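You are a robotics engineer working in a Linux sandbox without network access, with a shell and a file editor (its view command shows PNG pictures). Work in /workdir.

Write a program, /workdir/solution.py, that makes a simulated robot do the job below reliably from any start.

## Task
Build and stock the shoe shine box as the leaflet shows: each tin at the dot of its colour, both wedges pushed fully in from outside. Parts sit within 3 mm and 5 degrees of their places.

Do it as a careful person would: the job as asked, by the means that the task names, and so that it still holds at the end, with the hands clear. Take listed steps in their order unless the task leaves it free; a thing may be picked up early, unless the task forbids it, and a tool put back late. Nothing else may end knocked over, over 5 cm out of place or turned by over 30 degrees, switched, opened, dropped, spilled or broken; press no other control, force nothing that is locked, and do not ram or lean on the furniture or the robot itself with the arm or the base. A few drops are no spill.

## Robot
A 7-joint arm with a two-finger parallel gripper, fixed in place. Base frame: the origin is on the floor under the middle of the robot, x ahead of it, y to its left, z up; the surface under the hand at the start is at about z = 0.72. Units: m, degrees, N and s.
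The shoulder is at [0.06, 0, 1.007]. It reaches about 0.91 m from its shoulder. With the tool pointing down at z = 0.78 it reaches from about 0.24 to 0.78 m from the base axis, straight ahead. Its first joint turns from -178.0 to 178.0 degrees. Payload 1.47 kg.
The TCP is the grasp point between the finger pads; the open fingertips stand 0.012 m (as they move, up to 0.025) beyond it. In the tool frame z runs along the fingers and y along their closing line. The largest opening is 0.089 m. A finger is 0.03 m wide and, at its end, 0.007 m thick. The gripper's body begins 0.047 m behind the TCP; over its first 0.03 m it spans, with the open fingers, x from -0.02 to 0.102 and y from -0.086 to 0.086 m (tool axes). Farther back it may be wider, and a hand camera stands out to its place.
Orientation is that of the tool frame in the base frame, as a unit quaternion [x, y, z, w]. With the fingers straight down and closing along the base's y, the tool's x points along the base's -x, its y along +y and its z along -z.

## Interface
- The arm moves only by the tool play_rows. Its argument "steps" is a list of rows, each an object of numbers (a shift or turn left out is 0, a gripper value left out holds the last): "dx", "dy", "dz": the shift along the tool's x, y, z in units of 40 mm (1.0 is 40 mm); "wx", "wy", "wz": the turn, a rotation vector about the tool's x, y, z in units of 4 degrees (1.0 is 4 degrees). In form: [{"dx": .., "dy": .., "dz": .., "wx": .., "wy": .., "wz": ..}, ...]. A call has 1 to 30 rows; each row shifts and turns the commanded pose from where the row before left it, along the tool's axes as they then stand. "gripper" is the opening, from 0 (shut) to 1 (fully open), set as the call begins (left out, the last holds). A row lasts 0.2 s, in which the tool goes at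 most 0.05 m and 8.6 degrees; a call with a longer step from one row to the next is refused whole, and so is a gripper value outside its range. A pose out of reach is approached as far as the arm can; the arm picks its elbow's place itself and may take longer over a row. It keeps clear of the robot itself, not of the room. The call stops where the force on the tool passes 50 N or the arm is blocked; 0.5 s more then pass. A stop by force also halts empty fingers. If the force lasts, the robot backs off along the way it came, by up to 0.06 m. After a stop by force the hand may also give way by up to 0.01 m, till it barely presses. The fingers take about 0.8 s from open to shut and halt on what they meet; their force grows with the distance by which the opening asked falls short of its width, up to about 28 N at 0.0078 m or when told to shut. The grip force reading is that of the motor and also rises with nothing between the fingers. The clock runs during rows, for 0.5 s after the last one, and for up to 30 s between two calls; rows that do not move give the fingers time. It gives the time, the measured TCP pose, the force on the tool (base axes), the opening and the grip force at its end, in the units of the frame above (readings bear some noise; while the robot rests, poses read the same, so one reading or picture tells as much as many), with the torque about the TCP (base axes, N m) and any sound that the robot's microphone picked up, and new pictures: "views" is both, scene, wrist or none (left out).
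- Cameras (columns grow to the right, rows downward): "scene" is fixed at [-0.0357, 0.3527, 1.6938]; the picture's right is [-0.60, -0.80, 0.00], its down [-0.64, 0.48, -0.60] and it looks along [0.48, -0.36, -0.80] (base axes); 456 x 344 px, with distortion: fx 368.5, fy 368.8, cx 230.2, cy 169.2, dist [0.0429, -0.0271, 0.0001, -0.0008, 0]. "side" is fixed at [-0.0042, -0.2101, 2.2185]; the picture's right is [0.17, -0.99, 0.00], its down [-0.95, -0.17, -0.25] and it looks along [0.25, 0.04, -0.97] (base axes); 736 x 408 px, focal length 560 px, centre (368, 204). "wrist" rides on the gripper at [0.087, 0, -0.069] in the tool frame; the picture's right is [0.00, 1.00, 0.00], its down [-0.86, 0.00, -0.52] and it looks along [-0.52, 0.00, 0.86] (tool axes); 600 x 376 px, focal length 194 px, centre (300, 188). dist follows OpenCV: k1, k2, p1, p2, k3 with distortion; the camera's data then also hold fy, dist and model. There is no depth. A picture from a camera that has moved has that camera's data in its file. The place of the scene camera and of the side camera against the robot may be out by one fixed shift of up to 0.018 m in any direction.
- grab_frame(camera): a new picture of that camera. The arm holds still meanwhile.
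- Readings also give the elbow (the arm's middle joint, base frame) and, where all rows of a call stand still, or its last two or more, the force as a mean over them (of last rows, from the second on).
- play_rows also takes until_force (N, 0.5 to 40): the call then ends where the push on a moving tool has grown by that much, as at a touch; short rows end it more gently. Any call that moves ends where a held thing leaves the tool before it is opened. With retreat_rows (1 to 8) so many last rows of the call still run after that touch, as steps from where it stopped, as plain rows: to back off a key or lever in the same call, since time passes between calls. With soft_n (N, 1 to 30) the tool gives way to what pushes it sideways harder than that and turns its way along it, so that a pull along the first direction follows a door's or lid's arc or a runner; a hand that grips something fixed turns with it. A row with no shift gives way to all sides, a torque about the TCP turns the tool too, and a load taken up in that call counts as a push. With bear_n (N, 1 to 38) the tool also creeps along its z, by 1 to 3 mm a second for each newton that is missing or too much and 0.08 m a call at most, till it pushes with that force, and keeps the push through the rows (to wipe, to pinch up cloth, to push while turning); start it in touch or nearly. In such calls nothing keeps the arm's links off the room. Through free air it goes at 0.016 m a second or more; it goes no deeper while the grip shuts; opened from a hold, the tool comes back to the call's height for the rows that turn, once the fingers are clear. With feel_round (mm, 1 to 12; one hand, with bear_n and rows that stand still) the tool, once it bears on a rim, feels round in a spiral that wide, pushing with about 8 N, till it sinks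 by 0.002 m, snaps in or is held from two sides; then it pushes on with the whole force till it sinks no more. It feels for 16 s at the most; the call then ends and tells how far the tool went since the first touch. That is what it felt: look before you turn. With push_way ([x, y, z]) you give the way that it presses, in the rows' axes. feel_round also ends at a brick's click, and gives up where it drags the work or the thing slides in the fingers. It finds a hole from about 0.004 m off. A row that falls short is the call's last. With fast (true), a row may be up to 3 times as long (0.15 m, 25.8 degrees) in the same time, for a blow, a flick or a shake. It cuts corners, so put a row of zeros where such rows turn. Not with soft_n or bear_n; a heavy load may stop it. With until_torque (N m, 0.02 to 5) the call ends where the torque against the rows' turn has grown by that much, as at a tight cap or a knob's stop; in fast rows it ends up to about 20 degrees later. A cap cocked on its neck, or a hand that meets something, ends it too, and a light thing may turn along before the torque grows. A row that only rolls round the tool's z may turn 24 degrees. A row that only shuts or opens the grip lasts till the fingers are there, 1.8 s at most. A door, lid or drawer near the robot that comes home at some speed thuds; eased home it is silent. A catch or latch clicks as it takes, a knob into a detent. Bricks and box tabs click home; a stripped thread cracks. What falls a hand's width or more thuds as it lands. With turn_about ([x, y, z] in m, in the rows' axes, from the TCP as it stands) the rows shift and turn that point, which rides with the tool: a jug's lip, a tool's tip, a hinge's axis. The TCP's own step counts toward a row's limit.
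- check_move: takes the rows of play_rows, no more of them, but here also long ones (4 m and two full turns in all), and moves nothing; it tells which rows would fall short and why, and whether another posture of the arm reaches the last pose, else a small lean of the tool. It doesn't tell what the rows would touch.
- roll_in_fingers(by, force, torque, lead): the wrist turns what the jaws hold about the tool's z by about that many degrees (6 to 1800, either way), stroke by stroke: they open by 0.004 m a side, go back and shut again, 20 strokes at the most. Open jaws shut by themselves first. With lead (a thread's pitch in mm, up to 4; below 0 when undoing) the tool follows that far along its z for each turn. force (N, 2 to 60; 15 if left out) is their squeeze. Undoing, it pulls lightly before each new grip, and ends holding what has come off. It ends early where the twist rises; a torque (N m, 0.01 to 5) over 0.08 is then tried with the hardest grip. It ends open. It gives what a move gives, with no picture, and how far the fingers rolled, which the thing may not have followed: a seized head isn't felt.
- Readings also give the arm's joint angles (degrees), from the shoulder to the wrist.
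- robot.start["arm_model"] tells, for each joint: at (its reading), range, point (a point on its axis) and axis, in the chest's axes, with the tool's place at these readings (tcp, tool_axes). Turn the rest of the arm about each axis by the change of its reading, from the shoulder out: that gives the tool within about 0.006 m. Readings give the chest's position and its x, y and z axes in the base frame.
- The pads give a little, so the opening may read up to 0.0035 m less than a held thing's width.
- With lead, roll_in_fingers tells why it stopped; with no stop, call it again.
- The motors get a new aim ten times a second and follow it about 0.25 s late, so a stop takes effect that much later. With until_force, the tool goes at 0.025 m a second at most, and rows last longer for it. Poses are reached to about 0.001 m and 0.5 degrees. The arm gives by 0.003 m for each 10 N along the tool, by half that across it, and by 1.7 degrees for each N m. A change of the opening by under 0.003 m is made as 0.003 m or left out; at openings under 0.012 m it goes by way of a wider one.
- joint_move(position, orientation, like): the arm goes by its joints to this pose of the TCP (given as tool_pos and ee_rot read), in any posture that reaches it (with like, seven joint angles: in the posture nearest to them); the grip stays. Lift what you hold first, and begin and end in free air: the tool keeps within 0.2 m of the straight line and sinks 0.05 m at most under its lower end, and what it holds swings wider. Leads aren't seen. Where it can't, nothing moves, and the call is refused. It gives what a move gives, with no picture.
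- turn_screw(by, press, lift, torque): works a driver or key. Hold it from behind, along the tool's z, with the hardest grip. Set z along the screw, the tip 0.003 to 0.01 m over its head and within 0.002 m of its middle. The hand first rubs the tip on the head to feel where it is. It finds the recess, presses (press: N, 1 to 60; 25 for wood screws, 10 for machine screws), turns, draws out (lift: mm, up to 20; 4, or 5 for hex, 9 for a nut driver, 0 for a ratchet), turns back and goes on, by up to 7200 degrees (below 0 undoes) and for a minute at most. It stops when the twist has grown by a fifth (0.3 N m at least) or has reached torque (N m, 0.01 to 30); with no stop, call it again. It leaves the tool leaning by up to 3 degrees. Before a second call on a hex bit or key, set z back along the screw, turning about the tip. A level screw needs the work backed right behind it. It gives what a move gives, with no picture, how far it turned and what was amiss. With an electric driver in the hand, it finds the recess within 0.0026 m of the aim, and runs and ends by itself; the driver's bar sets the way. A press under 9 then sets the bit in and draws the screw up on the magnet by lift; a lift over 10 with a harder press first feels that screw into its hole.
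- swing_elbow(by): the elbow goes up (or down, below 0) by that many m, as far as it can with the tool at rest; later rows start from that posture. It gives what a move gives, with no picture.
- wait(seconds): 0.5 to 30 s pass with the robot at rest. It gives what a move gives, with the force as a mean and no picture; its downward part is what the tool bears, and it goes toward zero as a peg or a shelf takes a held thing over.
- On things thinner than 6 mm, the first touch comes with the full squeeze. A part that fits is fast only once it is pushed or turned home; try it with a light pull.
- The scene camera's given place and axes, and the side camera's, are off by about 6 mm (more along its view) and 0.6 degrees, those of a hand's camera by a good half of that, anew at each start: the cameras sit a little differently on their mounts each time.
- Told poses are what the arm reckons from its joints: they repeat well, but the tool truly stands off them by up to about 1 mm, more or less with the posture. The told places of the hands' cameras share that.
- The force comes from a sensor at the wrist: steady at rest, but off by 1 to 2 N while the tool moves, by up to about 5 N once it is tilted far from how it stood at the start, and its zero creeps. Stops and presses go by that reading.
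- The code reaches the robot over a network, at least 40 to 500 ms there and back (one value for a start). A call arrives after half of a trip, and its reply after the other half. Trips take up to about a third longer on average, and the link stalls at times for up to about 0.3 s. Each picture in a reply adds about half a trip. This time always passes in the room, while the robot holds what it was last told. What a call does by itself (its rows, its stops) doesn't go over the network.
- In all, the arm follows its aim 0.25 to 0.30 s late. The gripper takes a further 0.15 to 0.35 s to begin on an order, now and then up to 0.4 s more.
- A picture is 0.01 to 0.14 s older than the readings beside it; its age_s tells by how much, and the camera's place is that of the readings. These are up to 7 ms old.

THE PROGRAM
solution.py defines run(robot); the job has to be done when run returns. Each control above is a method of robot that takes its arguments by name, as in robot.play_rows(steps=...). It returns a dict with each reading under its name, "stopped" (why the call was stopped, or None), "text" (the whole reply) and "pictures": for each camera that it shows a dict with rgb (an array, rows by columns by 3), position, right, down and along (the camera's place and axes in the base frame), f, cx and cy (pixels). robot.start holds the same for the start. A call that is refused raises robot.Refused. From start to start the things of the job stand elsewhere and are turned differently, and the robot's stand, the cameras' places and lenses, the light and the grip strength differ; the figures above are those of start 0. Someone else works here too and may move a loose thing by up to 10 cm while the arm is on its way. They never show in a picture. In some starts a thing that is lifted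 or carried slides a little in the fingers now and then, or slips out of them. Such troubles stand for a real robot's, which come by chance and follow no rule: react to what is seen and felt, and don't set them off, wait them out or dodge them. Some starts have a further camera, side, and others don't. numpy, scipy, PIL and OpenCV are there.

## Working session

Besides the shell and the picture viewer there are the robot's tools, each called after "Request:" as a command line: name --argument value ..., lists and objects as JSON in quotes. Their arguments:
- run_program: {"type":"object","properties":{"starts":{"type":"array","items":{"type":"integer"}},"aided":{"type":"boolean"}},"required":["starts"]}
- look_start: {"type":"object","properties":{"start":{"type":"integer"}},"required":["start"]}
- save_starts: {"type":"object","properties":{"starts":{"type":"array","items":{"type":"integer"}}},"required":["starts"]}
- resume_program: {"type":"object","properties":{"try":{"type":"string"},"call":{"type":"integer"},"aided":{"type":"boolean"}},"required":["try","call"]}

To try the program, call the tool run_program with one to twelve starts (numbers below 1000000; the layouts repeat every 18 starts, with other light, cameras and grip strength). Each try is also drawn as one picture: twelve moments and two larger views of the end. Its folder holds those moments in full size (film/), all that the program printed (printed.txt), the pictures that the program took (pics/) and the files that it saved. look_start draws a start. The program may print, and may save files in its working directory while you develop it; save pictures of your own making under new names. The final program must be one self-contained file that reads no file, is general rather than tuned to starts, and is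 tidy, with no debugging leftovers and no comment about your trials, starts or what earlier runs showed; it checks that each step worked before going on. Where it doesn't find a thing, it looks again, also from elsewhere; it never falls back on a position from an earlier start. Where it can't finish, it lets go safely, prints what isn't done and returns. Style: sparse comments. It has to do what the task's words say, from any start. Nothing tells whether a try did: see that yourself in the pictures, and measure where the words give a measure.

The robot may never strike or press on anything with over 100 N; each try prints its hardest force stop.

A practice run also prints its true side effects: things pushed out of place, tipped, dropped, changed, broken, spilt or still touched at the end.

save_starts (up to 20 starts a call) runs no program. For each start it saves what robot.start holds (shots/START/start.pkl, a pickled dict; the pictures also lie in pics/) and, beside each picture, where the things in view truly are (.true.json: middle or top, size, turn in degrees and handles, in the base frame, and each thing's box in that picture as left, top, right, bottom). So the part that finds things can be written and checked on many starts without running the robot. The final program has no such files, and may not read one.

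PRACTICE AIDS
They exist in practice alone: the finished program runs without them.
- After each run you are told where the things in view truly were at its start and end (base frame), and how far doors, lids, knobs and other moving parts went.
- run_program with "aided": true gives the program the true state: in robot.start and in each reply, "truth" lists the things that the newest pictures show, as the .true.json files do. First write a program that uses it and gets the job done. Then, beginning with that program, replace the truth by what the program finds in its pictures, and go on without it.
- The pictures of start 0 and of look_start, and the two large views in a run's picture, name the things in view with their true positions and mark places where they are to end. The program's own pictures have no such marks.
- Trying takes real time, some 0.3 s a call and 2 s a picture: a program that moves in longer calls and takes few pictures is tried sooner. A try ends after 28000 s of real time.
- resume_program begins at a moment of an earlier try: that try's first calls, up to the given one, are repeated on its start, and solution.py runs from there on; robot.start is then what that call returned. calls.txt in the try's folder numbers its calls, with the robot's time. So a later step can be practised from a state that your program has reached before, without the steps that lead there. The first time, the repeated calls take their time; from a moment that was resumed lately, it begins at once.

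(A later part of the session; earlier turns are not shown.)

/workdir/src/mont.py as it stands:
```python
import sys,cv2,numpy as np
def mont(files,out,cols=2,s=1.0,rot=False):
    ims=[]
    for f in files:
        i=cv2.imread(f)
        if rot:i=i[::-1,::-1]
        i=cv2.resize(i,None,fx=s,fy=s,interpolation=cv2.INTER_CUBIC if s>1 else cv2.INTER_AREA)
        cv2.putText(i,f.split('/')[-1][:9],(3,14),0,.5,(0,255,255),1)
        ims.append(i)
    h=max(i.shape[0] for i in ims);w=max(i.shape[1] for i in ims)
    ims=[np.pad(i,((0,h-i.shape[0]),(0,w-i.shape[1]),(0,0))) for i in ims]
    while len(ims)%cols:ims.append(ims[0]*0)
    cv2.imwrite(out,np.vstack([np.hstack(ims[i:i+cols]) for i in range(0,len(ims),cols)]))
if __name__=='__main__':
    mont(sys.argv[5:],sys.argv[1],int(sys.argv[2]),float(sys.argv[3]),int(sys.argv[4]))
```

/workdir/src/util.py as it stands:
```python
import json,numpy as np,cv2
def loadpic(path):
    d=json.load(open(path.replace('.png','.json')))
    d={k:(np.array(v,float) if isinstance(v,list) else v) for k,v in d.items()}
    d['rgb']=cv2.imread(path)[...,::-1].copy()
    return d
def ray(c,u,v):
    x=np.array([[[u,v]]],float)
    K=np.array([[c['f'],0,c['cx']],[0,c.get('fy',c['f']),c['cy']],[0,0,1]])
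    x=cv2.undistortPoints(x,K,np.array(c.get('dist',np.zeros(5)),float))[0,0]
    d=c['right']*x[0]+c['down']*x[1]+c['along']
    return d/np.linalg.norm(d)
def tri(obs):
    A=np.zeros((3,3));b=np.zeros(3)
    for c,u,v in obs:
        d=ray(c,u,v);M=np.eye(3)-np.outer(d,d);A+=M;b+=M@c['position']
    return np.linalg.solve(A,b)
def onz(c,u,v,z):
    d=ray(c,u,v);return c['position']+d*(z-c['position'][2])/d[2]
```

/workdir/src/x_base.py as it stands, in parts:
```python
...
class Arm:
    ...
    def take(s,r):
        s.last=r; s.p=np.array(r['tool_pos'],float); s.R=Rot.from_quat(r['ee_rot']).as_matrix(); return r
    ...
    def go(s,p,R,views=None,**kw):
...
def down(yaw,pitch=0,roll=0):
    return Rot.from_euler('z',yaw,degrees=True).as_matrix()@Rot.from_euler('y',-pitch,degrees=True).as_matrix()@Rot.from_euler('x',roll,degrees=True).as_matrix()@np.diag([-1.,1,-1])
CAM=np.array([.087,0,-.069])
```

View /workdir/v/m.png

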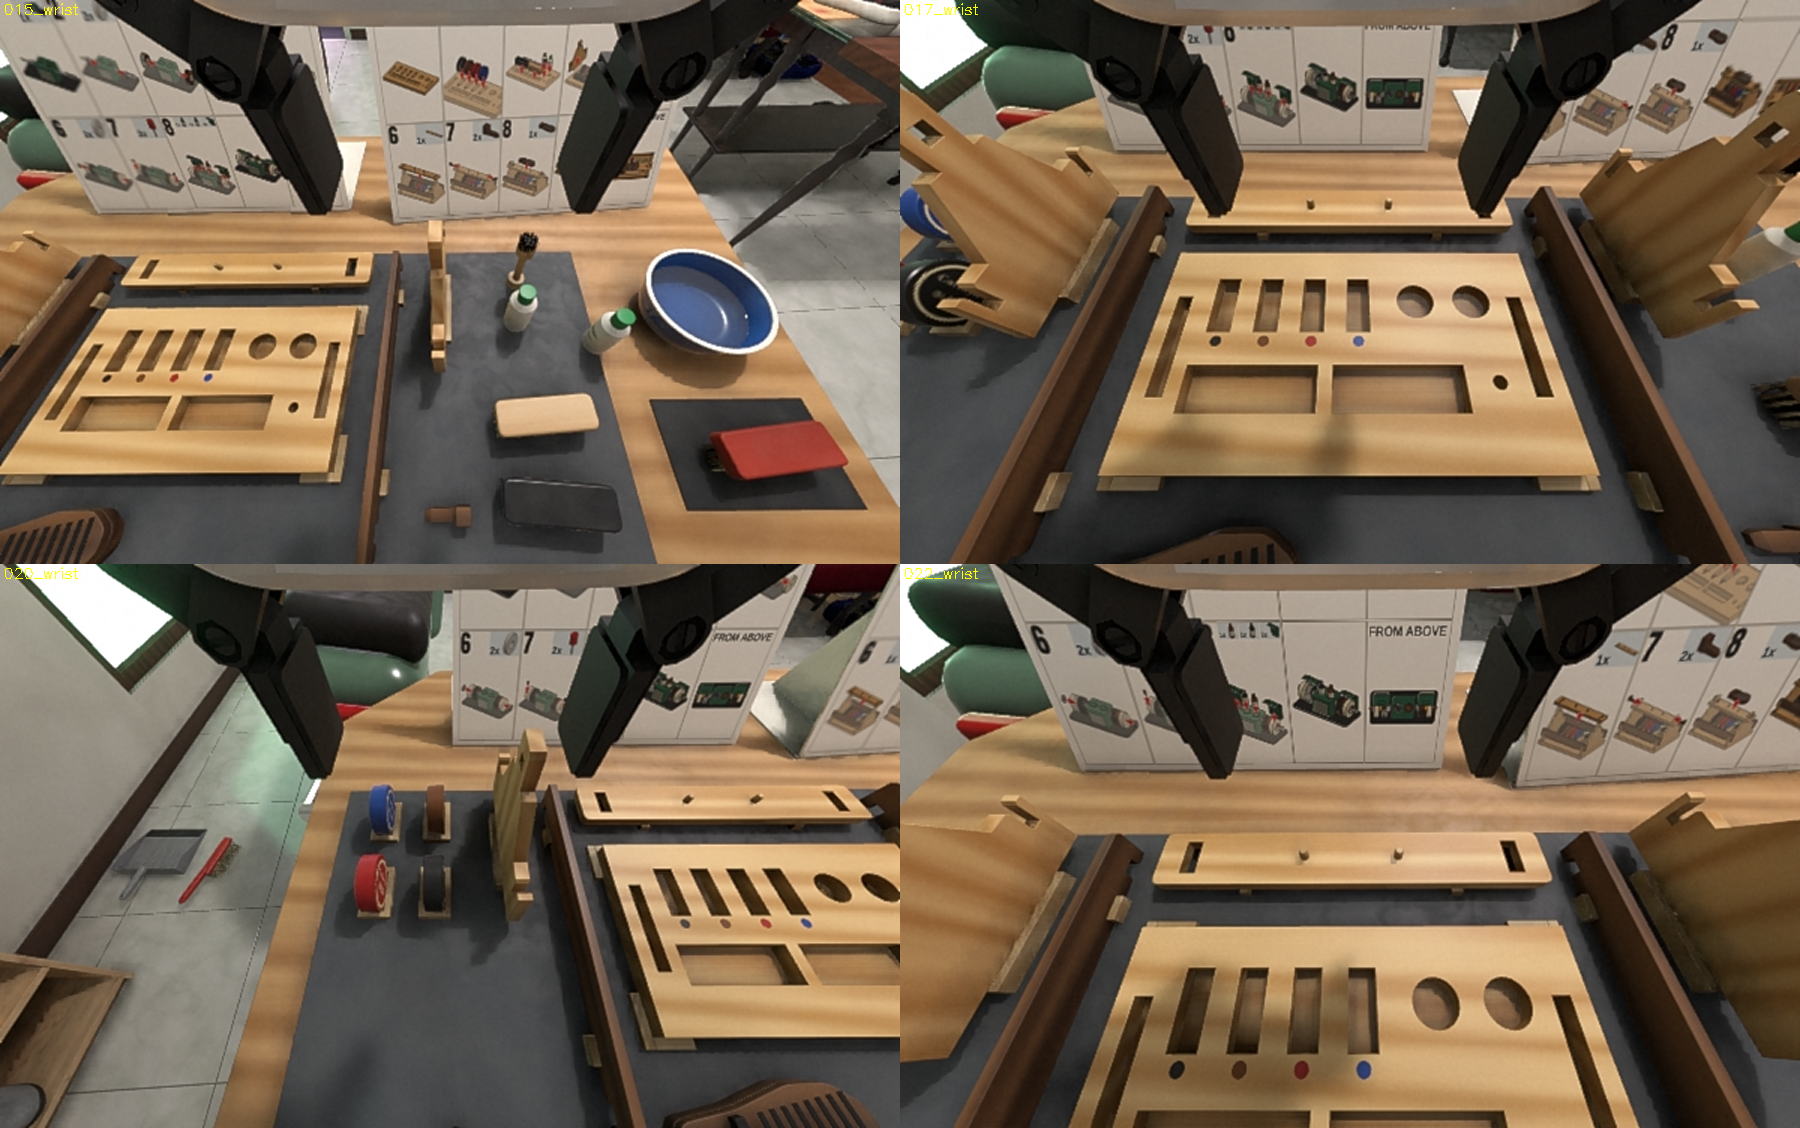

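```bash
cd /workdir; python3 - <<'E'
import pickle,numpy as np
from scipy.spatial.transform import Rotation as Rot
np.set_printoptions(precision=4,suppress=True,linewidth=150)
for s in (0,1,9,14):
    d=pickle.load(open(f'shots/{s}/start.pkl','rb'));m=d['arm_model']
    P=np.array(m['point']);A=np.array(m['axis']);q=np.radians(m['at']);t=np.array(m['tcp']);T=np.array(m['tool_axes']).T
    for i in range(7):
        R=Rot.from_rotvec(-A[i]/np.linalg.norm(A[i])*q[i]).as_matrix()
        P[i+1:]=(P[i+1:]-P[i])@R.T+P[i];A[i+1:]=A[i+1:]@R.T;t=R@(t-P[i])+P[i];T=R@T
    print(s,m['at'],d['chest position'],m['range'] if s==0 else '');print(np.hstack([P,A]),t,T.T.ravel())
for s in range(18):
    d=pickle.load(open(f'shots/{s}/start.pkl','rb'));print(s,d['joint angles'],d['arm_model']['point'][0])
E
tail -3 runs/003_start0/calls.txt
```

```text
0 [92.51, -38.24, -58.27, 112.83, -31.69, 89.65, -139.05] [-0.0001, -0.0, 1.0071] [[-175.0, 175.0], [-116.0, 118.0], [-175.0, 175.0], [-3.0, 181.0], [-175.0, 175.0], [-95.0, 178.0], [-175.0, 175.0]]
[[ 0.06    0.      0.      0.      0.      1.    ]
 [ 0.06    0.      0.     -0.      1.      0.    ]
 [ 0.06    0.      0.293   0.0001  0.      1.    ]
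 [ 0.1125  0.0001  0.2929 -0.      1.      0.    ]
 [ 0.035   0.0001  0.6354  0.0001  0.      1.    ]
 [ 0.035   0.0001  0.6354  0.      0.9999 -0.    ]
 [-0.041   0.0001  0.7324  0.0001  0.0001  1.    ]] [-0.0409  0.0002  0.8822] [-1.      0.      0.0001 -0.     -1.      0.0001  0.0001  0.0001  1.    ]
1 [68.75, -9.94, 0.45, 119.1, 0.04, 70.83, -110.79] [-0.0, 0.0001, 1.0069] 
[[ 0.06    0.      0.      0.      0.      1.    ]
 [ 0.06    0.      0.     -0.      1.      0.    ]
 [ 0.06   -0.      0.293  -0.      0.      1.    ]
 [ 0.1125  0.      0.293  -0.      1.     -0.    ]
 [ 0.0351  0.      0.6356  0.      0.0001  0.9999]
 [ 0.0351  0.      0.6356  0.      1.     -0.    ]
 [-0.0409  0.      0.7325 -0.      0.      1.    ]] [-0.0409  0.      0.8823] [-1.      0.0001 -0.     -0.0001 -1.      0.     -0.      0.      1.    ]
9 [41.44, -4.66, -0.46, 108.44, -0.05, 76.28, -139.01] [-0.0, 0.0, 1.0071] 
[[ 0.06    0.      0.      0.      0.      1.    ]
 [ 0.06    0.      0.      0.0001  1.      0.    ]
 [ 0.0601  0.      0.293   0.      0.      1.    ]
 [ 0.1126  0.      0.293  -0.      1.     -0.    ]
 [ 0.0351  0.      0.6354  0.0001  0.0001  1.0001]
 [ 0.0351  0.      0.6354 -0.0001  1.     -0.0001]
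 [-0.041   0.      0.7324  0.0001  0.      1.    ]] [-0.0409 -0.      0.8822] [-1.      0.0001  0.0001 -0.0001 -1.      0.      0.0001  0.      1.    ]
14 [-52.03, -9.24, -1.96, 123.53, -0.31, 65.68, 126.18] [-0.0001, 0.0001, 1.0071] 
[[ 0.06    0.      0.      0.      0.      1.    ]
 [ 0.06    0.      0.      0.0001  1.      0.    ]
 [ 0.06    0.      0.293   0.0001  0.      1.    ]
 [ 0.1125 -0.      0.293   0.0001  1.      0.    ]
 [ 0.0351 -0.      0.6355  0.0001 -0.      1.    ]
 [ 0.0351 -0.      0.6355  0.0002  1.      0.    ]
 [-0.0409  0.      0.7324  0.0001 -0.0001  1.    ]] [-0.0409  0.      0.8822] [-1.      0.0003  0.0001 -0.0003 -1.     -0.0001  0.0001 -0.0001  1.    ]
0 [92.5, -38.2, -58.3, 112.8, -31.7, 89.7, -139.1] [0.06, 0.0, 0.0]
1 [68.8, -9.9, 0.5, 119.1, 0.0, 70.8, -110.8] [0.06, 0.0, 0.0]
2 [78.2, -7.9, 1.6, 115.9, 0.3, 72.1, -100.4] [0.06, 0.0, 0.0]
3 [45.1, 2.2, 1.4, 99.0, -0.1, 78.8, -133.5] [0.06, 0.0, 0.0]
4 [92.1, -41.5, -60.1, 116.9, -35.0, 87.4, -138.6] [0.06, 0.0, 0.0]
5 [-99.6, -43.4, 59.5, 113.1, 36.3, 92.0, 132.9] [0.06, 0.0, 0.0]
6 [73.1, -23.4, -41.7, 128.2, -16.3, 70.4, -140.6] [0.06, 0.0, 0.0]
7 [60.2, -16.0, 0.0, 116.7, 0.2, 79.5, -119.9] [0.06, 0.0, 0.0]
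8 [74.7, -49.0, -45.0, 125.3, -32.3, 93.1, -140.6] [0.06, 0.0, 0.0]
9 [41.4, -4.7, -0.5, 108.4, -0.1, 76.3, -139.0] [0.06, 0.0, 0.0]
10 [75.6, -48.0, -44.1, 123.5, -31.3, 94.4, -140.0] [0.06, 0.0, 0.0]
11 [74.2, -28.7, -37.5, 120.1, -17.2, 83.6, -137.8] [0.06, 0.0, 0.0]
12 [52.0, -12.3, 0.5, 124.5, 0.1, 67.8, -127.6] [0.06, 0.0, 0.0]
13 [81.7, -46.4, -48.1, 120.3, -32.9, 94.1, -138.5] [0.06, 0.0, 0.0]
14 [-52.0, -9.2, -2.0, 123.5, -0.3, 65.7, 126.2] [0.06, 0.0, 0.0]
15 [96.2, -39.5, -61.2, 119.7, -34.2, 83.3, -133.8] [0.06, 0.0, 0.0]
16 [70.5, -21.4, -42.4, 125.6, -15.1, 71.2, -144.8] [0.06, 0.0, 0.0]
17 [73.5, -30.2, -38.5, 122.6, -18.5, 82.2, -138.4] [0.06, 0.0, 0.0]
17 26.5 s play_rows
18 29.8 s play_rows
19 31.8 s play_rows
```

View /workdir/runs/003_start0/film.png

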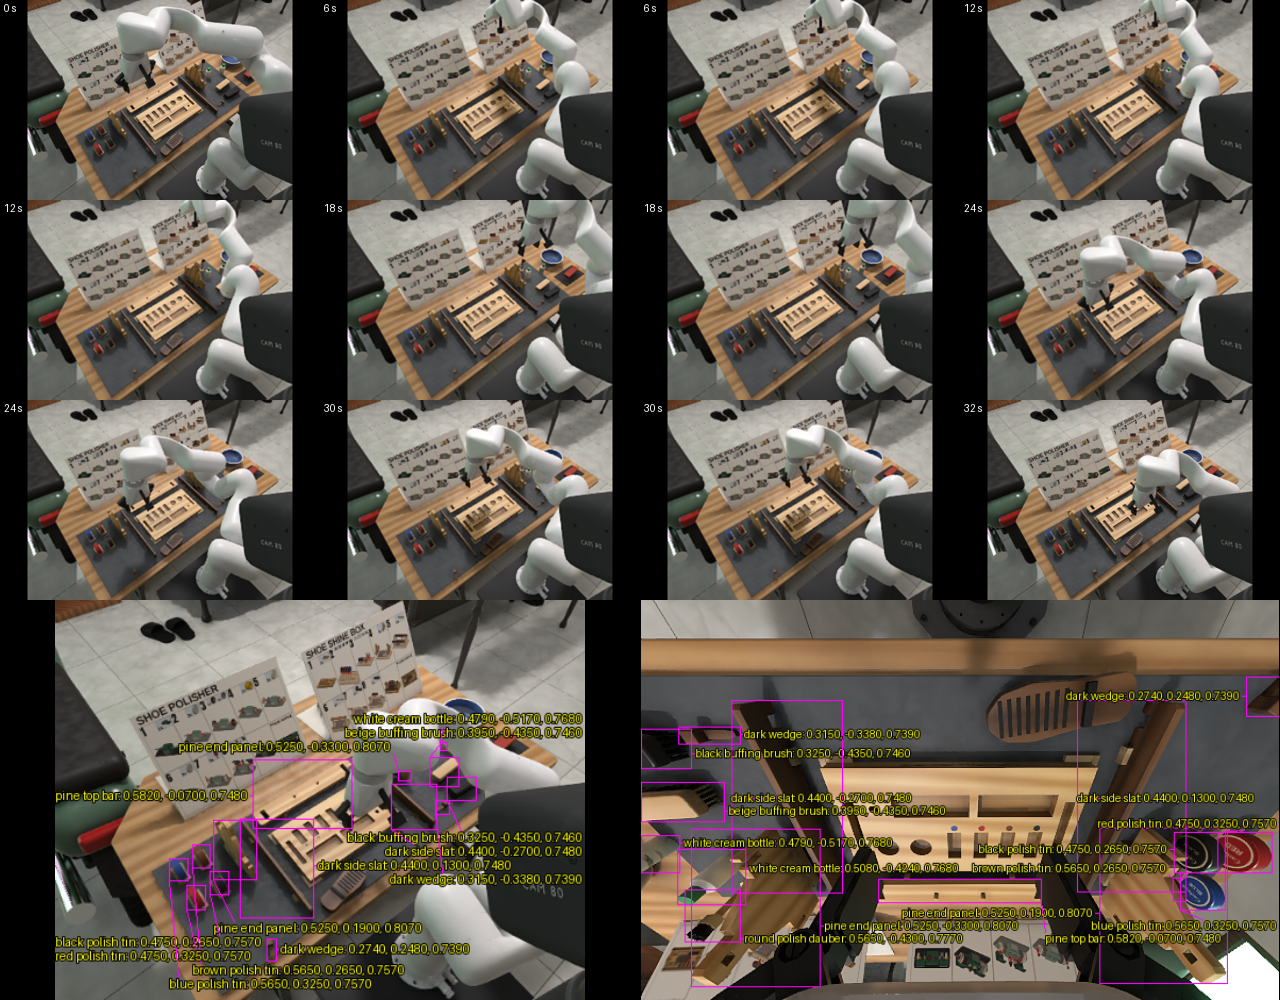

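```bash
cd /workdir; cat > src/x_kin.py <<'E'
JP=np.array([[.06,0,0],[.06,0,0],[.06,0,.293],[.1125,0,.293],[.035,0,.6355],[.035,0,.6355],[-.041,0,.7325]])+[0,0,1.007]
JA=np.array([[0,0,1.],[0,1,0],[0,0,1],[0,1,0],[0,0,1],[0,1,0],[0,0,1]])
T0=np.array([-.041,0,.8823+1.007]);R0=np.diag([-1.,-1,1])
LO=np.radians([-175,-116,-175,-3,-175,-95,-175]);HI=np.radians([175,118,175,181,175,178,175])
def fk(q):
    R=np.eye(3);t=np.zeros(3);P=[];A=[]
    for i in range(7):
        P.append(R@JP[i]+t);A.append(R@JA[i])
        Ri=Rot.from_rotvec(JA[i]*q[i]).as_matrix()
        t=t+R@(JP[i]-Ri@JP[i]);R=R@Ri
    return R@T0+t,R@R0,np.array(P),np.array(A)
def ik(p,R,q=None):
    if q is None:
        w=p-R[:,2]*.247;a=np.arctan2(w[1],w[0]-.06)
        best=None
        for j7 in (0,2,-2):
            r=ik(p,R,np.array([a,.3,0,1.5,0,1.2,j7]))
            if r is not None:return r
        return None
    q=q.copy()
    for it in range(100):
        t,Rc,P,A=fk(q)
        e=np.r_[p-t,.3*Rot.from_matrix(R@Rc.T).as_rotvec(),-.02*q[2]]
        J=np.vstack([np.cross(A,t-P).T,.3*A.T,[0,0,.02,0,0,0,0]])
        if np.linalg.norm(e[:6])<1e-4 and it>10:return q
        d=np.linalg.solve(J.T@J+1e-4*np.eye(7),J.T@e);d*=min(1,.4/np.abs(d).max())
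        q=np.clip(q+d,LO+.05,HI-.05)
    return None
def jgo(a,p,R,view=True):
    p=np.array(p,float);q=ik(p,R)
    if q is None: print('no ik',p);return
    try:
        r=a.take(a.r.joint_move(position=p.tolist(),orientation=Rot.from_matrix(R).as_quat().tolist(),like=np.degrees(q).tolist()))
    except a.r.Refused as e:
        print('refused',p,e);return
    print('jgo',np.degrees(q).round(),r['joint angles'],((a.p-p)*1000).round(1),r['time_s'],r['stopped'])
    if view:a.r.grab_frame(camera='wrist')
def toolR(z,x):
    z=np.array(z,float);z/=np.linalg.norm(z);x=np.array(x,float);x-=z*(x@z);x/=np.linalg.norm(x)
    return np.c_[x,np.cross(z,x),z]
E
cat src/x_base.py src/x_kin.py > solution.py; cat >> solution.py <<'E'
def run(robot):
    a=Arm(robot)
    robot.play_rows(steps=[{}],gripper=0)
    jgo(a,[.45,0,1.1],down(180))
    n=np.array([-.89,-.06,.45]);up=np.array([.45,.03,.89]);rt=np.array([.067,-1,0]);o=np.array([.695,-.26,.72])
    R=toolR(-n+np.array([0,-.0,-.15]),up)
    jgo(a,[.6,-.35,1.05],R,0)
    for (u,v) in [(.13,.2),(.21,.2),(.29,.2),(.37,.2),(.37,.115),(.29,.115),(.21,.13),(.13,.14),(.05,.14)]:
        c=o+rt*u+up*(v+.01)+n*.12
        a.go(c-R@CAM,R,'wrist')
    a.go([.6,-.3,1.05],R)
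    robot.play_rows(steps=[{}],gripper=1)
    O=np.array([.44,-.07,0])
    jgo(a,O+[0,0,1.0],down(180))
    for yaw in (180,90,-90,135,-135):
        jgo(a,O+[0,0,.93],down(yaw))
    jgo(a,O+[0,0,.95],down(180),0)
    for p in [(0,0,.85),(-.04,.06,.83),(-.04,-.06,.83),(-.1,0,.83),(.08,0,.83),(-.16,.06,.8),(-.16,.12,.8),(-.16,.05,.95)]:
        a.go(O+p,down(180),'wrist')
    a.go(O+[0,0,.95],down(180))
    a.go(O+[0,0.03,.9],down(90,25))
    a.go(O+[.085,0.12,.87],down(90,35),'wrist')
    a.go(O+[0.,0.12,.87],down(90,35),'wrist')
    a.go(O+[0,0,.95],down(90))
    jgo(a,O+[0,0,.95],down(-90),0)
    a.go(O+[.085,-0.12,.87],down(-90,35),'wrist')
    a.go(O+[0.,-0.12,.87],down(-90,35),'wrist')
    a.go(O+[-0.1,-0.12,.85],down(-90,35),'wrist')
    a.go(O+[0,0,.98],down(-90))
E
```

```text
(no output)
```

Request:
run_program --starts '[0]'

```text
start 0: the program ran to its end; ended at 83 s after 46 calls; force stops 0; side effects: none; picture: runs/004_start0/film.png
truly, at the start (base frame, m): pine end panel middle [0.525, 0.19, 0.807], turned -90.0 degrees; dark side slat middle [0.44, 0.13, 0.748], turned 0.0 degrees; dark wedge middle [0.274, 0.248, 0.739], turned -21.0 degrees; black buffing brush middle [0.325, -0.435, 0.746], turned -94.0 degrees; white cream bottle middle [0.508, -0.424, 0.768], turned 59.0 degrees; pine end panel middle [0.525, -0.33, 0.807], turned -90.0 degrees; dark side slat middle [0.44, -0.27, 0.748], turned 0.0 degrees; dark wedge middle [0.315, -0.338, 0.739], turned -90.0 degrees; beige buffing brush middle [0.395, -0.435, 0.746], turned -86.0 degrees; white cream bottle middle [0.479, -0.517, 0.768], turned 143.0 degrees; black polish tin middle [0.475, 0.265, 0.757], turned 179.0 degrees; brown polish tin middle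 [0.565, 0.265, 0.757], turned 179.0 degrees; red polish tin middle [0.475, 0.325, 0.757], turned 179.0 degrees; blue polish tin middle [0.565, 0.325, 0.757], turned 179.0 degrees; round polish dauber middle [0.565, -0.43, 0.777], turned -90.0 degrees; pine top bar middle [0.582, -0.07, 0.748], turned -90.0 degrees
truly, at the end (base frame, m): pine end panel middle [0.493, 0.314, 0.807], turned -88.0 degrees; dark side slat middle [0.411, 0.25, 0.748], turned 2.0 degrees; dark wedge middle [0.239, 0.362, 0.739], turned -19.0 degrees; black buffing brush middle [0.32, -0.318, 0.746], turned -90.0 degrees; white cream bottle middle [0.501, -0.3, 0.768], turned 61.0 degrees; pine end panel middle [0.512, -0.206, 0.807], turned -88.0 degrees; dark side slat middle [0.426, -0.149, 0.748], turned 2.0 degrees; dark wedge middle [0.306, -0.222, 0.739], turned -84.0 degrees; beige buffing brush middle [0.39, -0.315, 0.746], turned -83.0 degrees; white cream bottle middle [0.478, -0.527, 0.735], turned -179.0 degrees; black polish tin middle [0.441, 0.386, 0.757], turned 2.0 degrees; brown polish tin middle [0.53, 0.39, 0.757], turned 2.0 degrees; red polish tin middle [0.437, 0.446, 0.757], turned 2.0 degrees; blue polish tin middle [0.527, 0.45, 0.757], turned 2.0 degrees; round polish dauber middle [0.553, -0.308, 0.777], turned -87.0 degrees; pine top bar middle [0.559, 0.053, 0.748], turned -88.0 degrees
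5.   0. 135.   0.  60. -10.] [-10.9, -14.8, 0.5, 135.3, 0.2, 59.5, -10.3] [ 0.1 -0.1  0.2] 45.7 None
go [ 0.44 -0.07  0.85] err [ 0.   0.2 -0.7] [0.11 0.34 0.34] None 47.0 [-10.7, -4.8, 0.3, 143.6, 0.1, 41.6, -10.8] [0.1, 0.0, -0.1]
go [ 0.4  -0.01  0.83] err [-0.8  0.  -0.8] [-0.34 -0.23  0.23] None 48.1 [-6.6, -11.0, 5.2, 154.4, 1.2, 36.3, -2.7] [0.4, 0.2, -0.4]
go [ 0.4  -0.13  0.83] err [0.5 0.6 0.6] [ 0.23  0.11 -0.34] None 50.4 [-14.8, -6.2, -6.2, 149.1, -0.9, 37.3, -19.9] [-0.1, 0.2, -0.1]
go [ 0.34 -0.07  0.83] err [-0.2 -1.3  0.6] [ 0.11 -0.    0.23] None 52.5 [-12.3, -21.8, -2.3, 163.5, -1.2, 38.3, -13.6] [0.1, 0.3, -0.3]
go [ 0.52 -0.07  0.83] err [-1.7 -0.3 -0.2] [-0.23 -0.11 -0.34] None 55.0 [-8.9, 10.5, 0.2, 128.8, -0.3, 40.6, -8.1] [0.1, 0.0, 0.0]
go [ 0.28 -0.01  0.8 ] err [ 0.8 -0.1  0. ] [0.11 0.23 0.11] None 57.9 [-4.5, -33.1, 2.6, 177.6, 2.6, 35.7, -4.5] [0.2, 0.1, 0.0]
go [0.28 0.05 0.8 ] err [-0.2  0.   0.3] [-0.11 -0.11  0.11] None 59.0 [5.9, -32.3, 10.2, 176.9, 9.2, 35.2, 6.9] [0.0, -0.1, 0.3]
go [ 0.28 -0.02  0.95] err [-0.4 -0.8 -0.9] [ 0.34 -0.34  0.11] None 60.7 [-5.3, -54.1, -0.4, 161.0, 0.0, 72.8, -5.6] [0.6, 0.2, -0.2]
go [ 0.44 -0.07  0.95] err [0.4 0.2 0.1] [-0.34  0.11  0.11] None 63.2 [-6.4, -14.7, -3.6, 135.2, -1.6, 59.6, -9.1] [0.2, 0.1, -0.3]
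go [ 0.44 -0.04  0.9 ] err [-0.8 -0.1  0.5] [ 0.07  0.2  -0.54] None 66.5 [-12.6, -6.0, -5.8, 136.2, 26.8, 60.9, 56.7] [1.3, -0.3, 0.1]
go [0.525 0.05  0.87 ] err [0.2 1.3 0.2] [-0.03 -0.04  0.41] None 68.0 [-7.4, 11.5, -0.4, 123.4, 41.7, 58.7, 55.2] [1.3, 0.4, 0.5]
go [0.44 0.05 0.87] err [-0.2 -0.3  0.1] [ 0.08 -0.11 -0.2 ] None 69.5 [-8.2, -2.9, -1.3, 141.0, 42.7, 56.8, 51.8] [1.4, 0.3, 0.8]
go [ 0.44 -0.07  0.95] err [ 0.2 -0.3 -0.5] [0.   0.   0.08] None 71.4 [-13.9, -14.7, 3.3, 135.2, 0.9, 59.5, 78.7] [0.2, 0.2, -0.1]
jgo [ -10.  -15.    0.  135.    0.   60. -100.] [-6.3, -14.8, -3.9, 135.1, -1.1, 59.8, -99.7] [-0.3 -0.1  0.6] 75.7 None
go [ 0.525 -0.19   0.87 ] err [-0.2  0.2  0. ] [ 0.18  0.05 -0.1 ] None 77.5 [-8.6, 11.4, -2.1, 124.8, -48.2, 48.1, -66.1] [-0.4, 0.1, -0.5]
go [ 0.44 -0.19  0.87] err [0.  0.  0.6] [-0.23 -0.62  0.19] None 78.8 [-10.0, -2.8, -3.8, 142.5, -53.5, 44.2, -62.8] [0.0, 0.3, 1.7]
go [ 0.34 -0.19  0.85] err [ 0.6 -0.4 -0.2] [-0.08  0.26 -0.25] None 80.9 [-16.6, -17.4, -3.3, 160.8, -59.2, 40.3, -61.6] [-0.3, -0.4, 0.0]
go [ 0.44 -0.07  0.98] err [ 0.8  0.3 -0.6] [0.16 0.32 0.16] None 82.9 [1.9, -16.3, -11.3, 131.3, -3.3, 65.1, -97.7] [0.5, 0.0, 0.0]
```

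```bash
cd /workdir; ls runs; cat runs/004_start0/printed.txt | cut -c1-180; ls runs/004_start0/pics/*wrist.png | cut -c22-24 | tr '\n' ' '
```

```text
002_start1
003_start0
004_start0
jgo [  0. -17.  -0. 112.  -0.  84.   0.] [1.1, -16.7, -1.0, 112.4, -0.3, 84.4, 0.4] [ 0.3 -0.2 -0.8] 5.4 None
jgo [-41.  10.   0. 108.  70.  38. -94.] [-38.3, 9.9, -2.7, 108.5, 71.0, 38.6, -94.5] [-0.1  0.1 -0.2] 8.2 None
go [ 0.7001 -0.3903  0.8502] err [-0.8 -0.2 -1.3] [-0.14  0.58  0.26] None 10.2 [-39.3, 45.8, 3.8, 84.5, 84.7, 30.7, -112.2] [0.4, 2.0, 1.6]
go [ 0.7054 -0.4703  0.8502] err [-0.9 -0.   0.8] [-0.12  0.07 -0.  ] None 11.7 [-42.3, 56.9, -0.5, 66.0, 75.7, 38.7, -102.0] [0.2, 2.0, 1.4]
go [ 0.7108 -0.5503  0.8502] err [-0.1  8.1  2.4] [ 0.11 -0.44 -0.15] None 13.8 [-47.1, 83.8, -5.4, 20.3, 63.6, 51.5, -80.9] [0.5, 2.1, 1.6]
go [ 0.7162 -0.6303  0.8502] err [-5.8 88.6  0.4] [ 0.2  -0.28 -0.1 ] None 15.5 [-47.3, 86.2, -6.1, 16.4, 63.3, 52.4, -79.3] [0.3, 1.9, 1.7]
go [ 0.6779 -0.6328  0.7746] err [30.6 88.4 73.1] [ 0.01 -0.54 -0.21] None 16.6 [-47.5, 84.2, -4.8, 20.2, 63.3, 51.3, -81.4] [0.3, 2.0, 1.9]
go [ 0.6726 -0.5528  0.7746] err [0.1 0.6 0. ] [-0.1  -0.14 -0.26] None 18.1 [-50.7, 79.5, 1.8, 38.0, 66.3, 45.5, -97.0] [0.6, 2.0, 1.4]
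go [ 0.6739 -0.4724  0.7879] err [-0.5 -0.6 -0.2] [-0.01 -0.03  0.05] None 19.4 [-49.9, 59.9, 8.8, 70.5, 76.0, 34.6, -112.4] [0.1, 2.2, 1.5]
go [ 0.6731 -0.3921  0.7968] err [-1.8 -6.   1.5] [-0.21 -0.04  1.63] None 20.7 [-49.7, 49.8, 14.3, 86.7, 84.4, 28.7, -122.6] [1.3, -6.7, 1.2]
go [ 0.6677 -0.3121  0.7968] err [ 2.3 -0.4  2.4] [0.12 0.64 0.  ] None 22.1 [-48.1, 42.8, 20.6, 98.7, 101.7, 20.5, -136.2] [1.3, -8.3, 4.9]
go [ 0.6  -0.3   1.05] err [ 0.2  7.4 -3.1] [ 0.2  -0.54 -1.53] None 24.3 [-51.1, 3.5, 17.7, 117.5, 74.4, 29.7, -94.6] [0.2, 2.1, 1.9]
jgo [-10. -17.   0. 129.   0.  68. -10.] [-10.2, -17.2, -0.3, 129.0, 0.0, 68.3, -10.6] [-0.4  0.1  0. ] 28.7 None
jgo [-10. -13.   0. 137.   0.  56. -10.] [-10.1, -13.4, -0.4, 137.3, 0.0, 56.1, -10.6] [ 0.  -0.3  0.2] 30.0 None
jgo [-10. -13.  -0. 137.  -0.  56.  80.] [-13.6, -13.6, 3.0, 137.6, 1.0, 55.7, 79.0] [ 0.  -0.2 -0.1] 32.8 None
jgo [ -10.  -13.    0.  137.    0.   56. -100.] [-7.5, -13.5, -2.9, 137.5, -0.8, 56.0, -99.8] [-0.1 -0.3  0. ] 37.3 None
jgo [-10. -13.  -0. 137.  -0.  56.  35.] [-11.1, -13.5, 0.6, 137.4, 0.3, 56.0, 34.3] [0.  0.  0.1] 41.0 None
jgo [-10. -13.   0. 137.   0.  56. -55.] [-9.6, -13.4, -0.8, 137.4, -0.3, 56.0, -55.2] [ 0.  -0.2  0. ] 43.8 None
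jgo [-10. -15.   0. 135.   0.  60. -10.] [-10.9, -14.8, 0.5, 135.3, 0.2, 59.5, -10.3] [ 0.1 -0.1  0.2] 45.7 None
go [ 0.44 -0.07  0.85] err [ 0.   0.2 -0.7] [0.11 0.34 0.34] None 47.0 [-10.7, -4.8, 0.3, 143.6, 0.1, 41.6, -10.8] [0.1, 0.0, -0.1]
go [ 0.4  -0.01  0.83] err [-0.8  0.  -0.8] [-0.34 -0.23  0.23] None 48.1 [-6.6, -11.0, 5.2, 154.4, 1.2, 36.3, -2.7] [0.4, 0.2, -0.4]
go [ 0.4  -0.13  0.83] err [0.5 0.6 0.6] [ 0.23  0.11 -0.34] None 50.4 [-14.8, -6.2, -6.2, 149.1, -0.9, 37.3, -19.9] [-0.1, 0.2, -0.1]
go [ 0.34 -0.07  0.83] err [-0.2 -1.3  0.6] [ 0.11 -0.    0.23] None 52.5 [-12.3, -21.8, -2.3, 163.5, -1.2, 38.3, -13.6] [0.1, 0.3, -0.3]
go [ 0.52 -0.07  0.83] err [-1.7 -0.3 -0.2] [-0.23 -0.11 -0.34] None 55.0 [-8.9, 10.5, 0.2, 128.8, -0.3, 40.6, -8.1] [0.1, 0.0, 0.0]
go [ 0.28 -0.01  0.8 ] err [ 0.8 -0.1  0. ] [0.11 0.23 0.11] None 57.9 [-4.5, -33.1, 2.6, 177.6, 2.6, 35.7, -4.5] [0.2, 0.1, 0.0]
go [0.28 0.05 0.8 ] err [-0.2  0.   0.3] [-0.11 -0.11  0.11] None 59.0 [5.9, -32.3, 10.2, 176.9, 9.2, 35.2, 6.9] [0.0, -0.1, 0.3]
go [ 0.28 -0.02  0.95] err [-0.4 -0.8 -0.9] [ 0.34 -0.34  0.11] None 60.7 [-5.3, -54.1, -0.4, 161.0, 0.0, 72.8, -5.6] [0.6, 0.2, -0.2]
go [ 0.44 -0.07  0.95] err [0.4 0.2 0.1] [-0.34  0.11  0.11] None 63.2 [-6.4, -14.7, -3.6, 135.2, -1.6, 59.6, -9.1] [0.2, 0.1, -0.3]
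go [ 0.44 -0.04  0.9 ] err [-0.8 -0.1  0.5] [ 0.07  0.2  -0.54] None 66.5 [-12.6, -6.0, -5.8, 136.2, 26.8, 60.9, 56.7] [1.3, -0.3, 0.1]
go [0.525 0.05  0.87 ] err [0.2 1.3 0.2] [-0.03 -0.04  0.41] None 68.0 [-7.4, 11.5, -0.4, 123.4, 41.7, 58.7, 55.2] [1.3, 0.4, 0.5]
go [0.44 0.05 0.87] err [-0.2 -0.3  0.1] [ 0.08 -0.11 -0.2 ] None 69.5 [-8.2, -2.9, -1.3, 141.0, 42.7, 56.8, 51.8] [1.4, 0.3, 0.8]
go [ 0.44 -0.07  0.95] err [ 0.2 -0.3 -0.5] [0.   0.   0.08] None 71.4 [-13.9, -14.7, 3.3, 135.2, 0.9, 59.5, 78.7] [0.2, 0.2, -0.1]
jgo [ -10.  -15.    0.  135.    0.   60. -100.] [-6.3, -14.8, -3.9, 135.1, -1.1, 59.8, -99.7] [-0.3 -0.1  0.6] 75.7 None
go [ 0.525 -0.19   0.87 ] err [-0.2  0.2  0. ] [ 0.18  0.05 -0.1 ] None 77.5 [-8.6, 11.4, -2.1, 124.8, -48.2, 48.1, -66.1] [-0.4, 0.1, -0.5]
go [ 0.44 -0.19  0.87] err [0.  0.  0.6] [-0.23 -0.62  0.19] None 78.8 [-10.0, -2.8, -3.8, 142.5, -53.5, 44.2, -62.8] [0.0, 0.3, 1.7]
go [ 0.34 -0.19  0.85] err [ 0.6 -0.4 -0.2] [-0.08  0.26 -0.25] None 80.9 [-16.6, -17.4, -3.3, 160.8, -59.2, 40.3, -61.6] [-0.3, -0.4, 0.0]
go [ 0.44 -0.07  0.98] err [ 0.8  0.3 -0.6] [0.16 0.32 0.16] None 82.9 [1.9, -16.3, -11.3, 131.3, -3.3, 65.1, -97.7] [0.5, 0.0, 0.0]
000 004 006 007 009 010 011 012 014 015 016 021 024 026 029 031 034 036 037 038 040 041 042 044 045 049 050 055 056 057 
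```

```bash
cd /workdir; python3 src/mont.py v/m.png 2 1.55 0 runs/004_start0/pics/{006,009,012,014}_wrist.png
```

```text
(no output)
```

View /workdir/v/m.png

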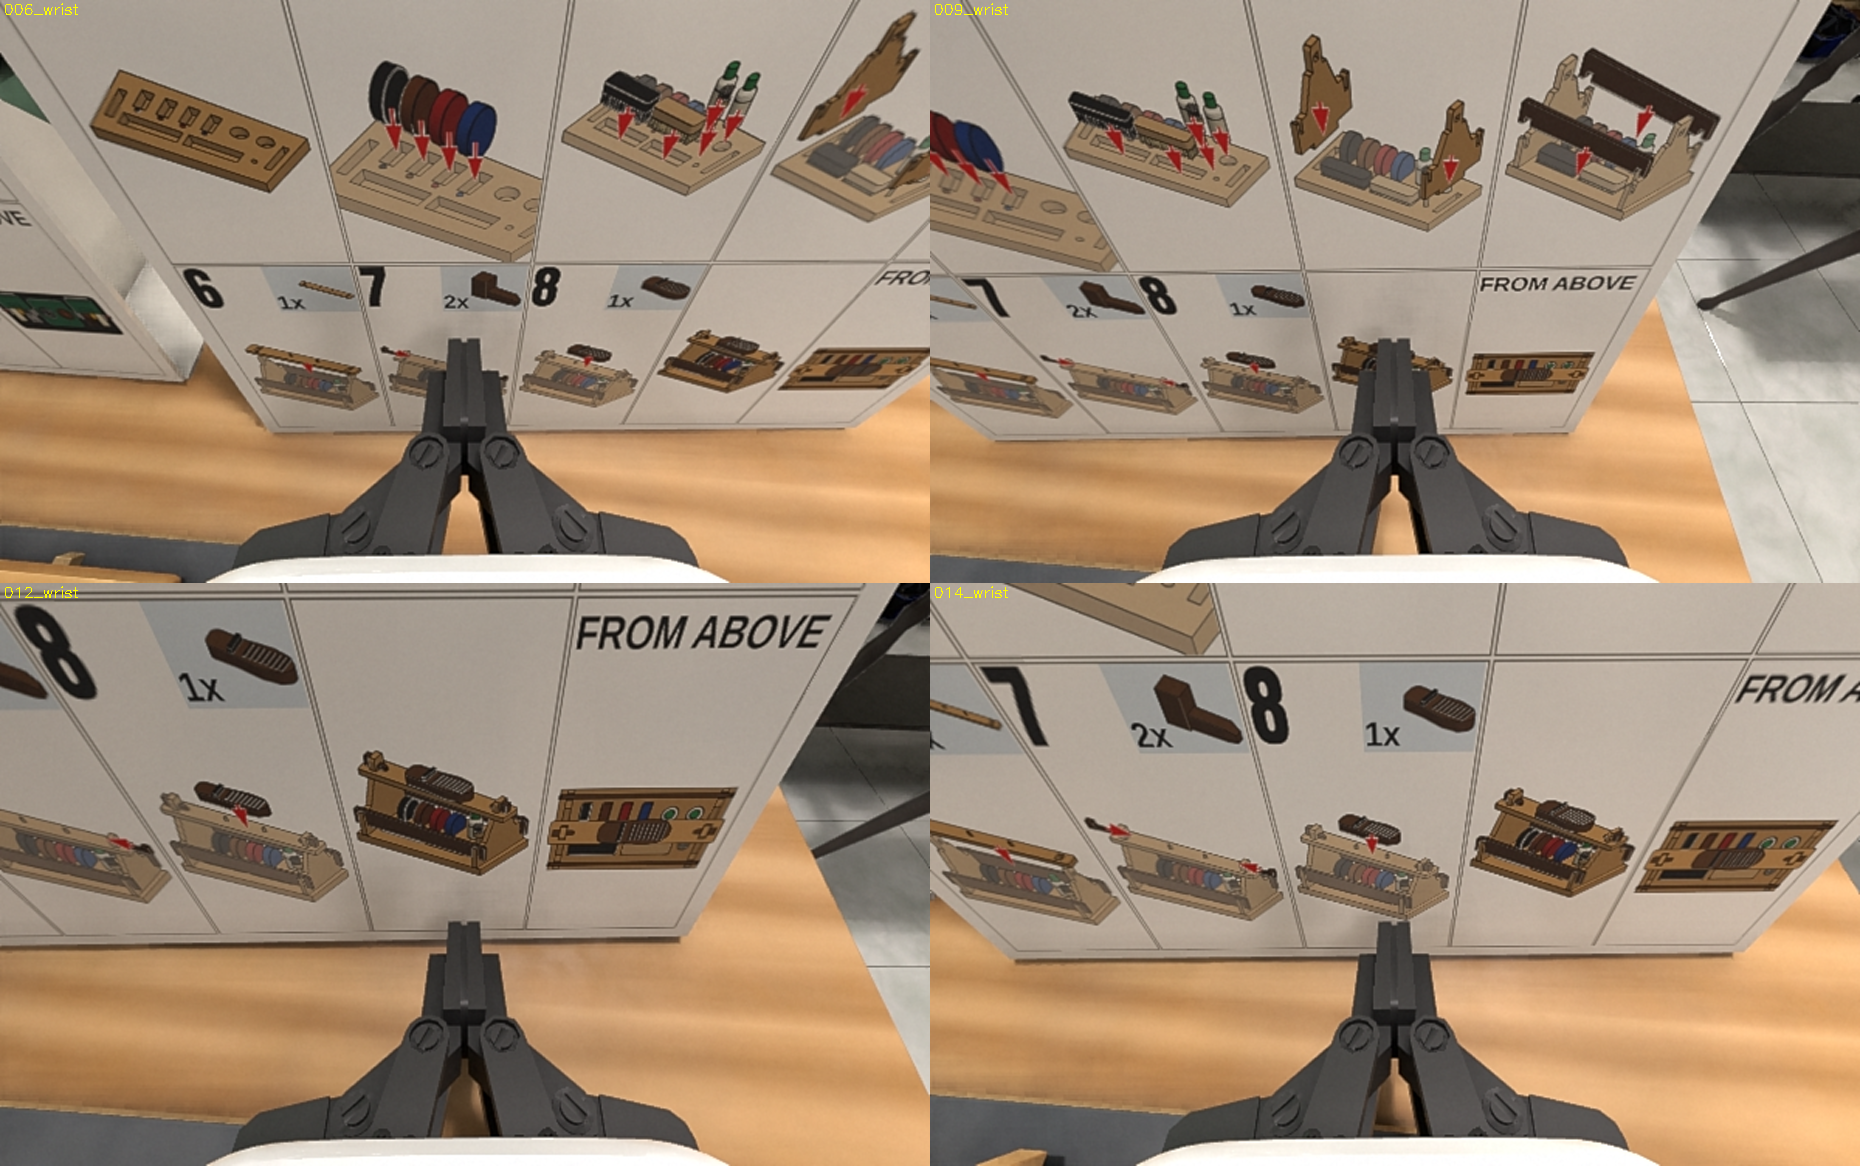

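View /workdir/runs/004_start0/film.png

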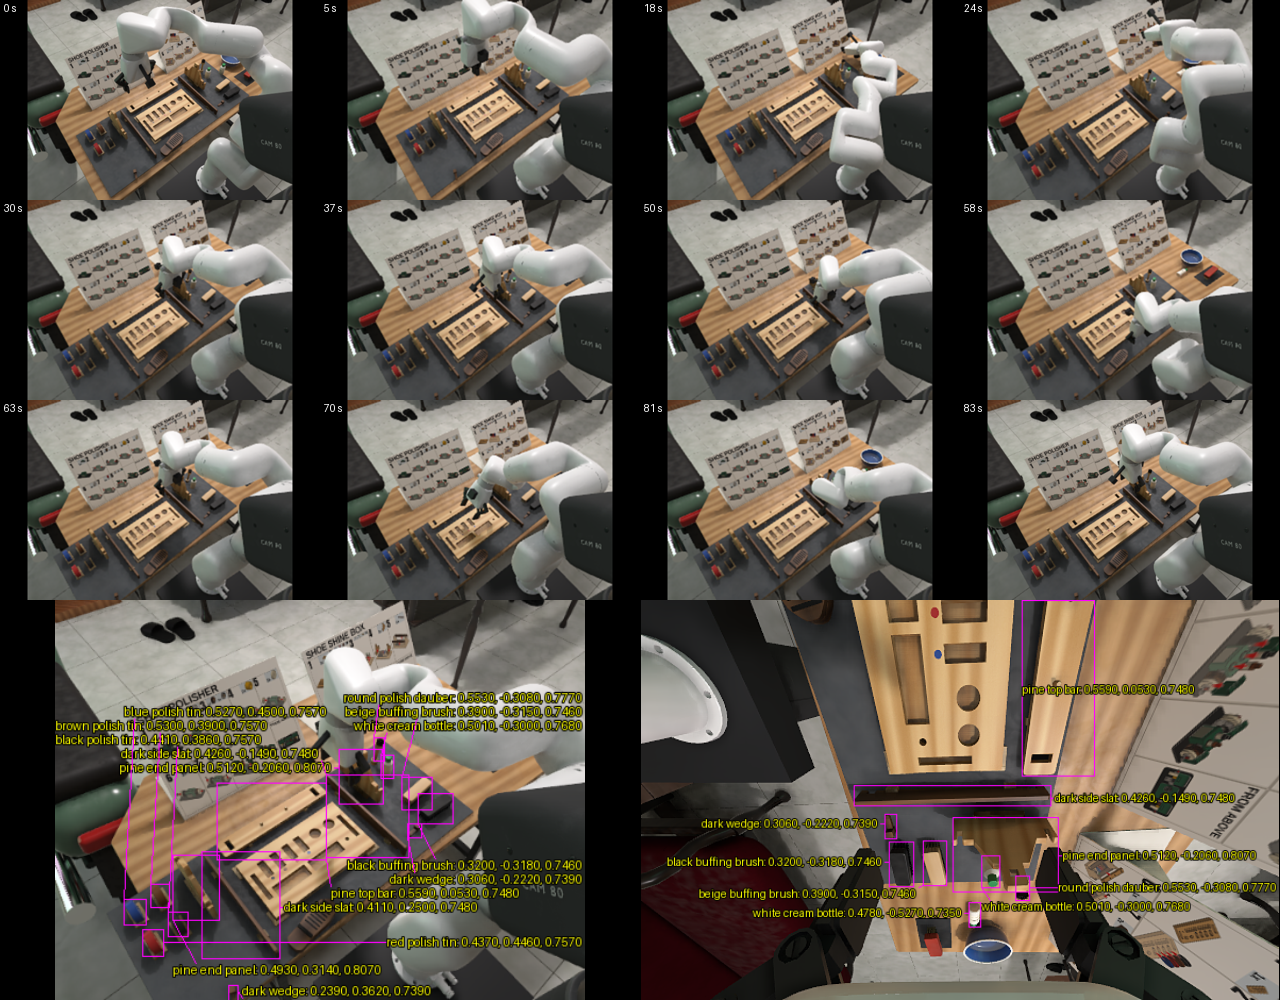

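```bash
cd /workdir; python3 - <<'E'
import sys;sys.path.insert(0,'src')
from util import *
import pickle
def crop(f,x0,y0,x1,y1,s):
    i=cv2.imread(f)[y0:y1,x0:x1];return cv2.resize(i,None,fx=s,fy=s,interpolation=cv2.INTER_LANCZOS4)
a=crop('runs/004_start0/pics/007_wrist.png',200,10,380,150,4)
b=crop('runs/004_start0/pics/012_wrist.png',220,80,490,220,4)
top=np.hstack([a,b])
O={0:(.44,-.07,0),1:(.396,.298,45),2:(.326,.368,45),3:(.432,.262,45),4:(.396,.368,45),5:(.44,-.17,0),6:(.466,.298,45),7:(.432,.404,45),8:(.432,.262,45),9:(.44,.03,0),10:(.432,.332,45),11:(.44,-.12,0),12:(.466,.368,45),13:(.44,-.02,0),14:(.44,.03,0),15:(.466,.298,45),16:(.39,.08,0),17:(.36,.404,45)}
ims=[]
for s in range(18):
    c=loadpic(f'shots/{s}/pics/000_wrist.png');ox,oy,a=O[s];a=np.radians(a)
    X,Y=np.meshgrid(np.linspace(.1,-.1,150),np.linspace(.2,-.2,300),indexing='ij')
    P=np.stack([ox+X*np.cos(a)-Y*np.sin(a),oy+X*np.sin(a)+Y*np.cos(a),X*0+.747],-1)-c['position']
    z=P@c['along'];u=c['cx']+c['f']*(P@c['right'])/z;v=c['cy']+c['f']*(P@c['down'])/z
    ims.append(cv2.remap(c['rgb'][...,::-1],u.astype('f4'),v.astype('f4'),cv2.INTER_CUBIC))
bot=np.vstack([np.hstack(ims[i:i+6]) for i in (0,6,12)])
cv2.imwrite('v/m.png',np.vstack([top,bot]))
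E
```

```text
(no output)
```

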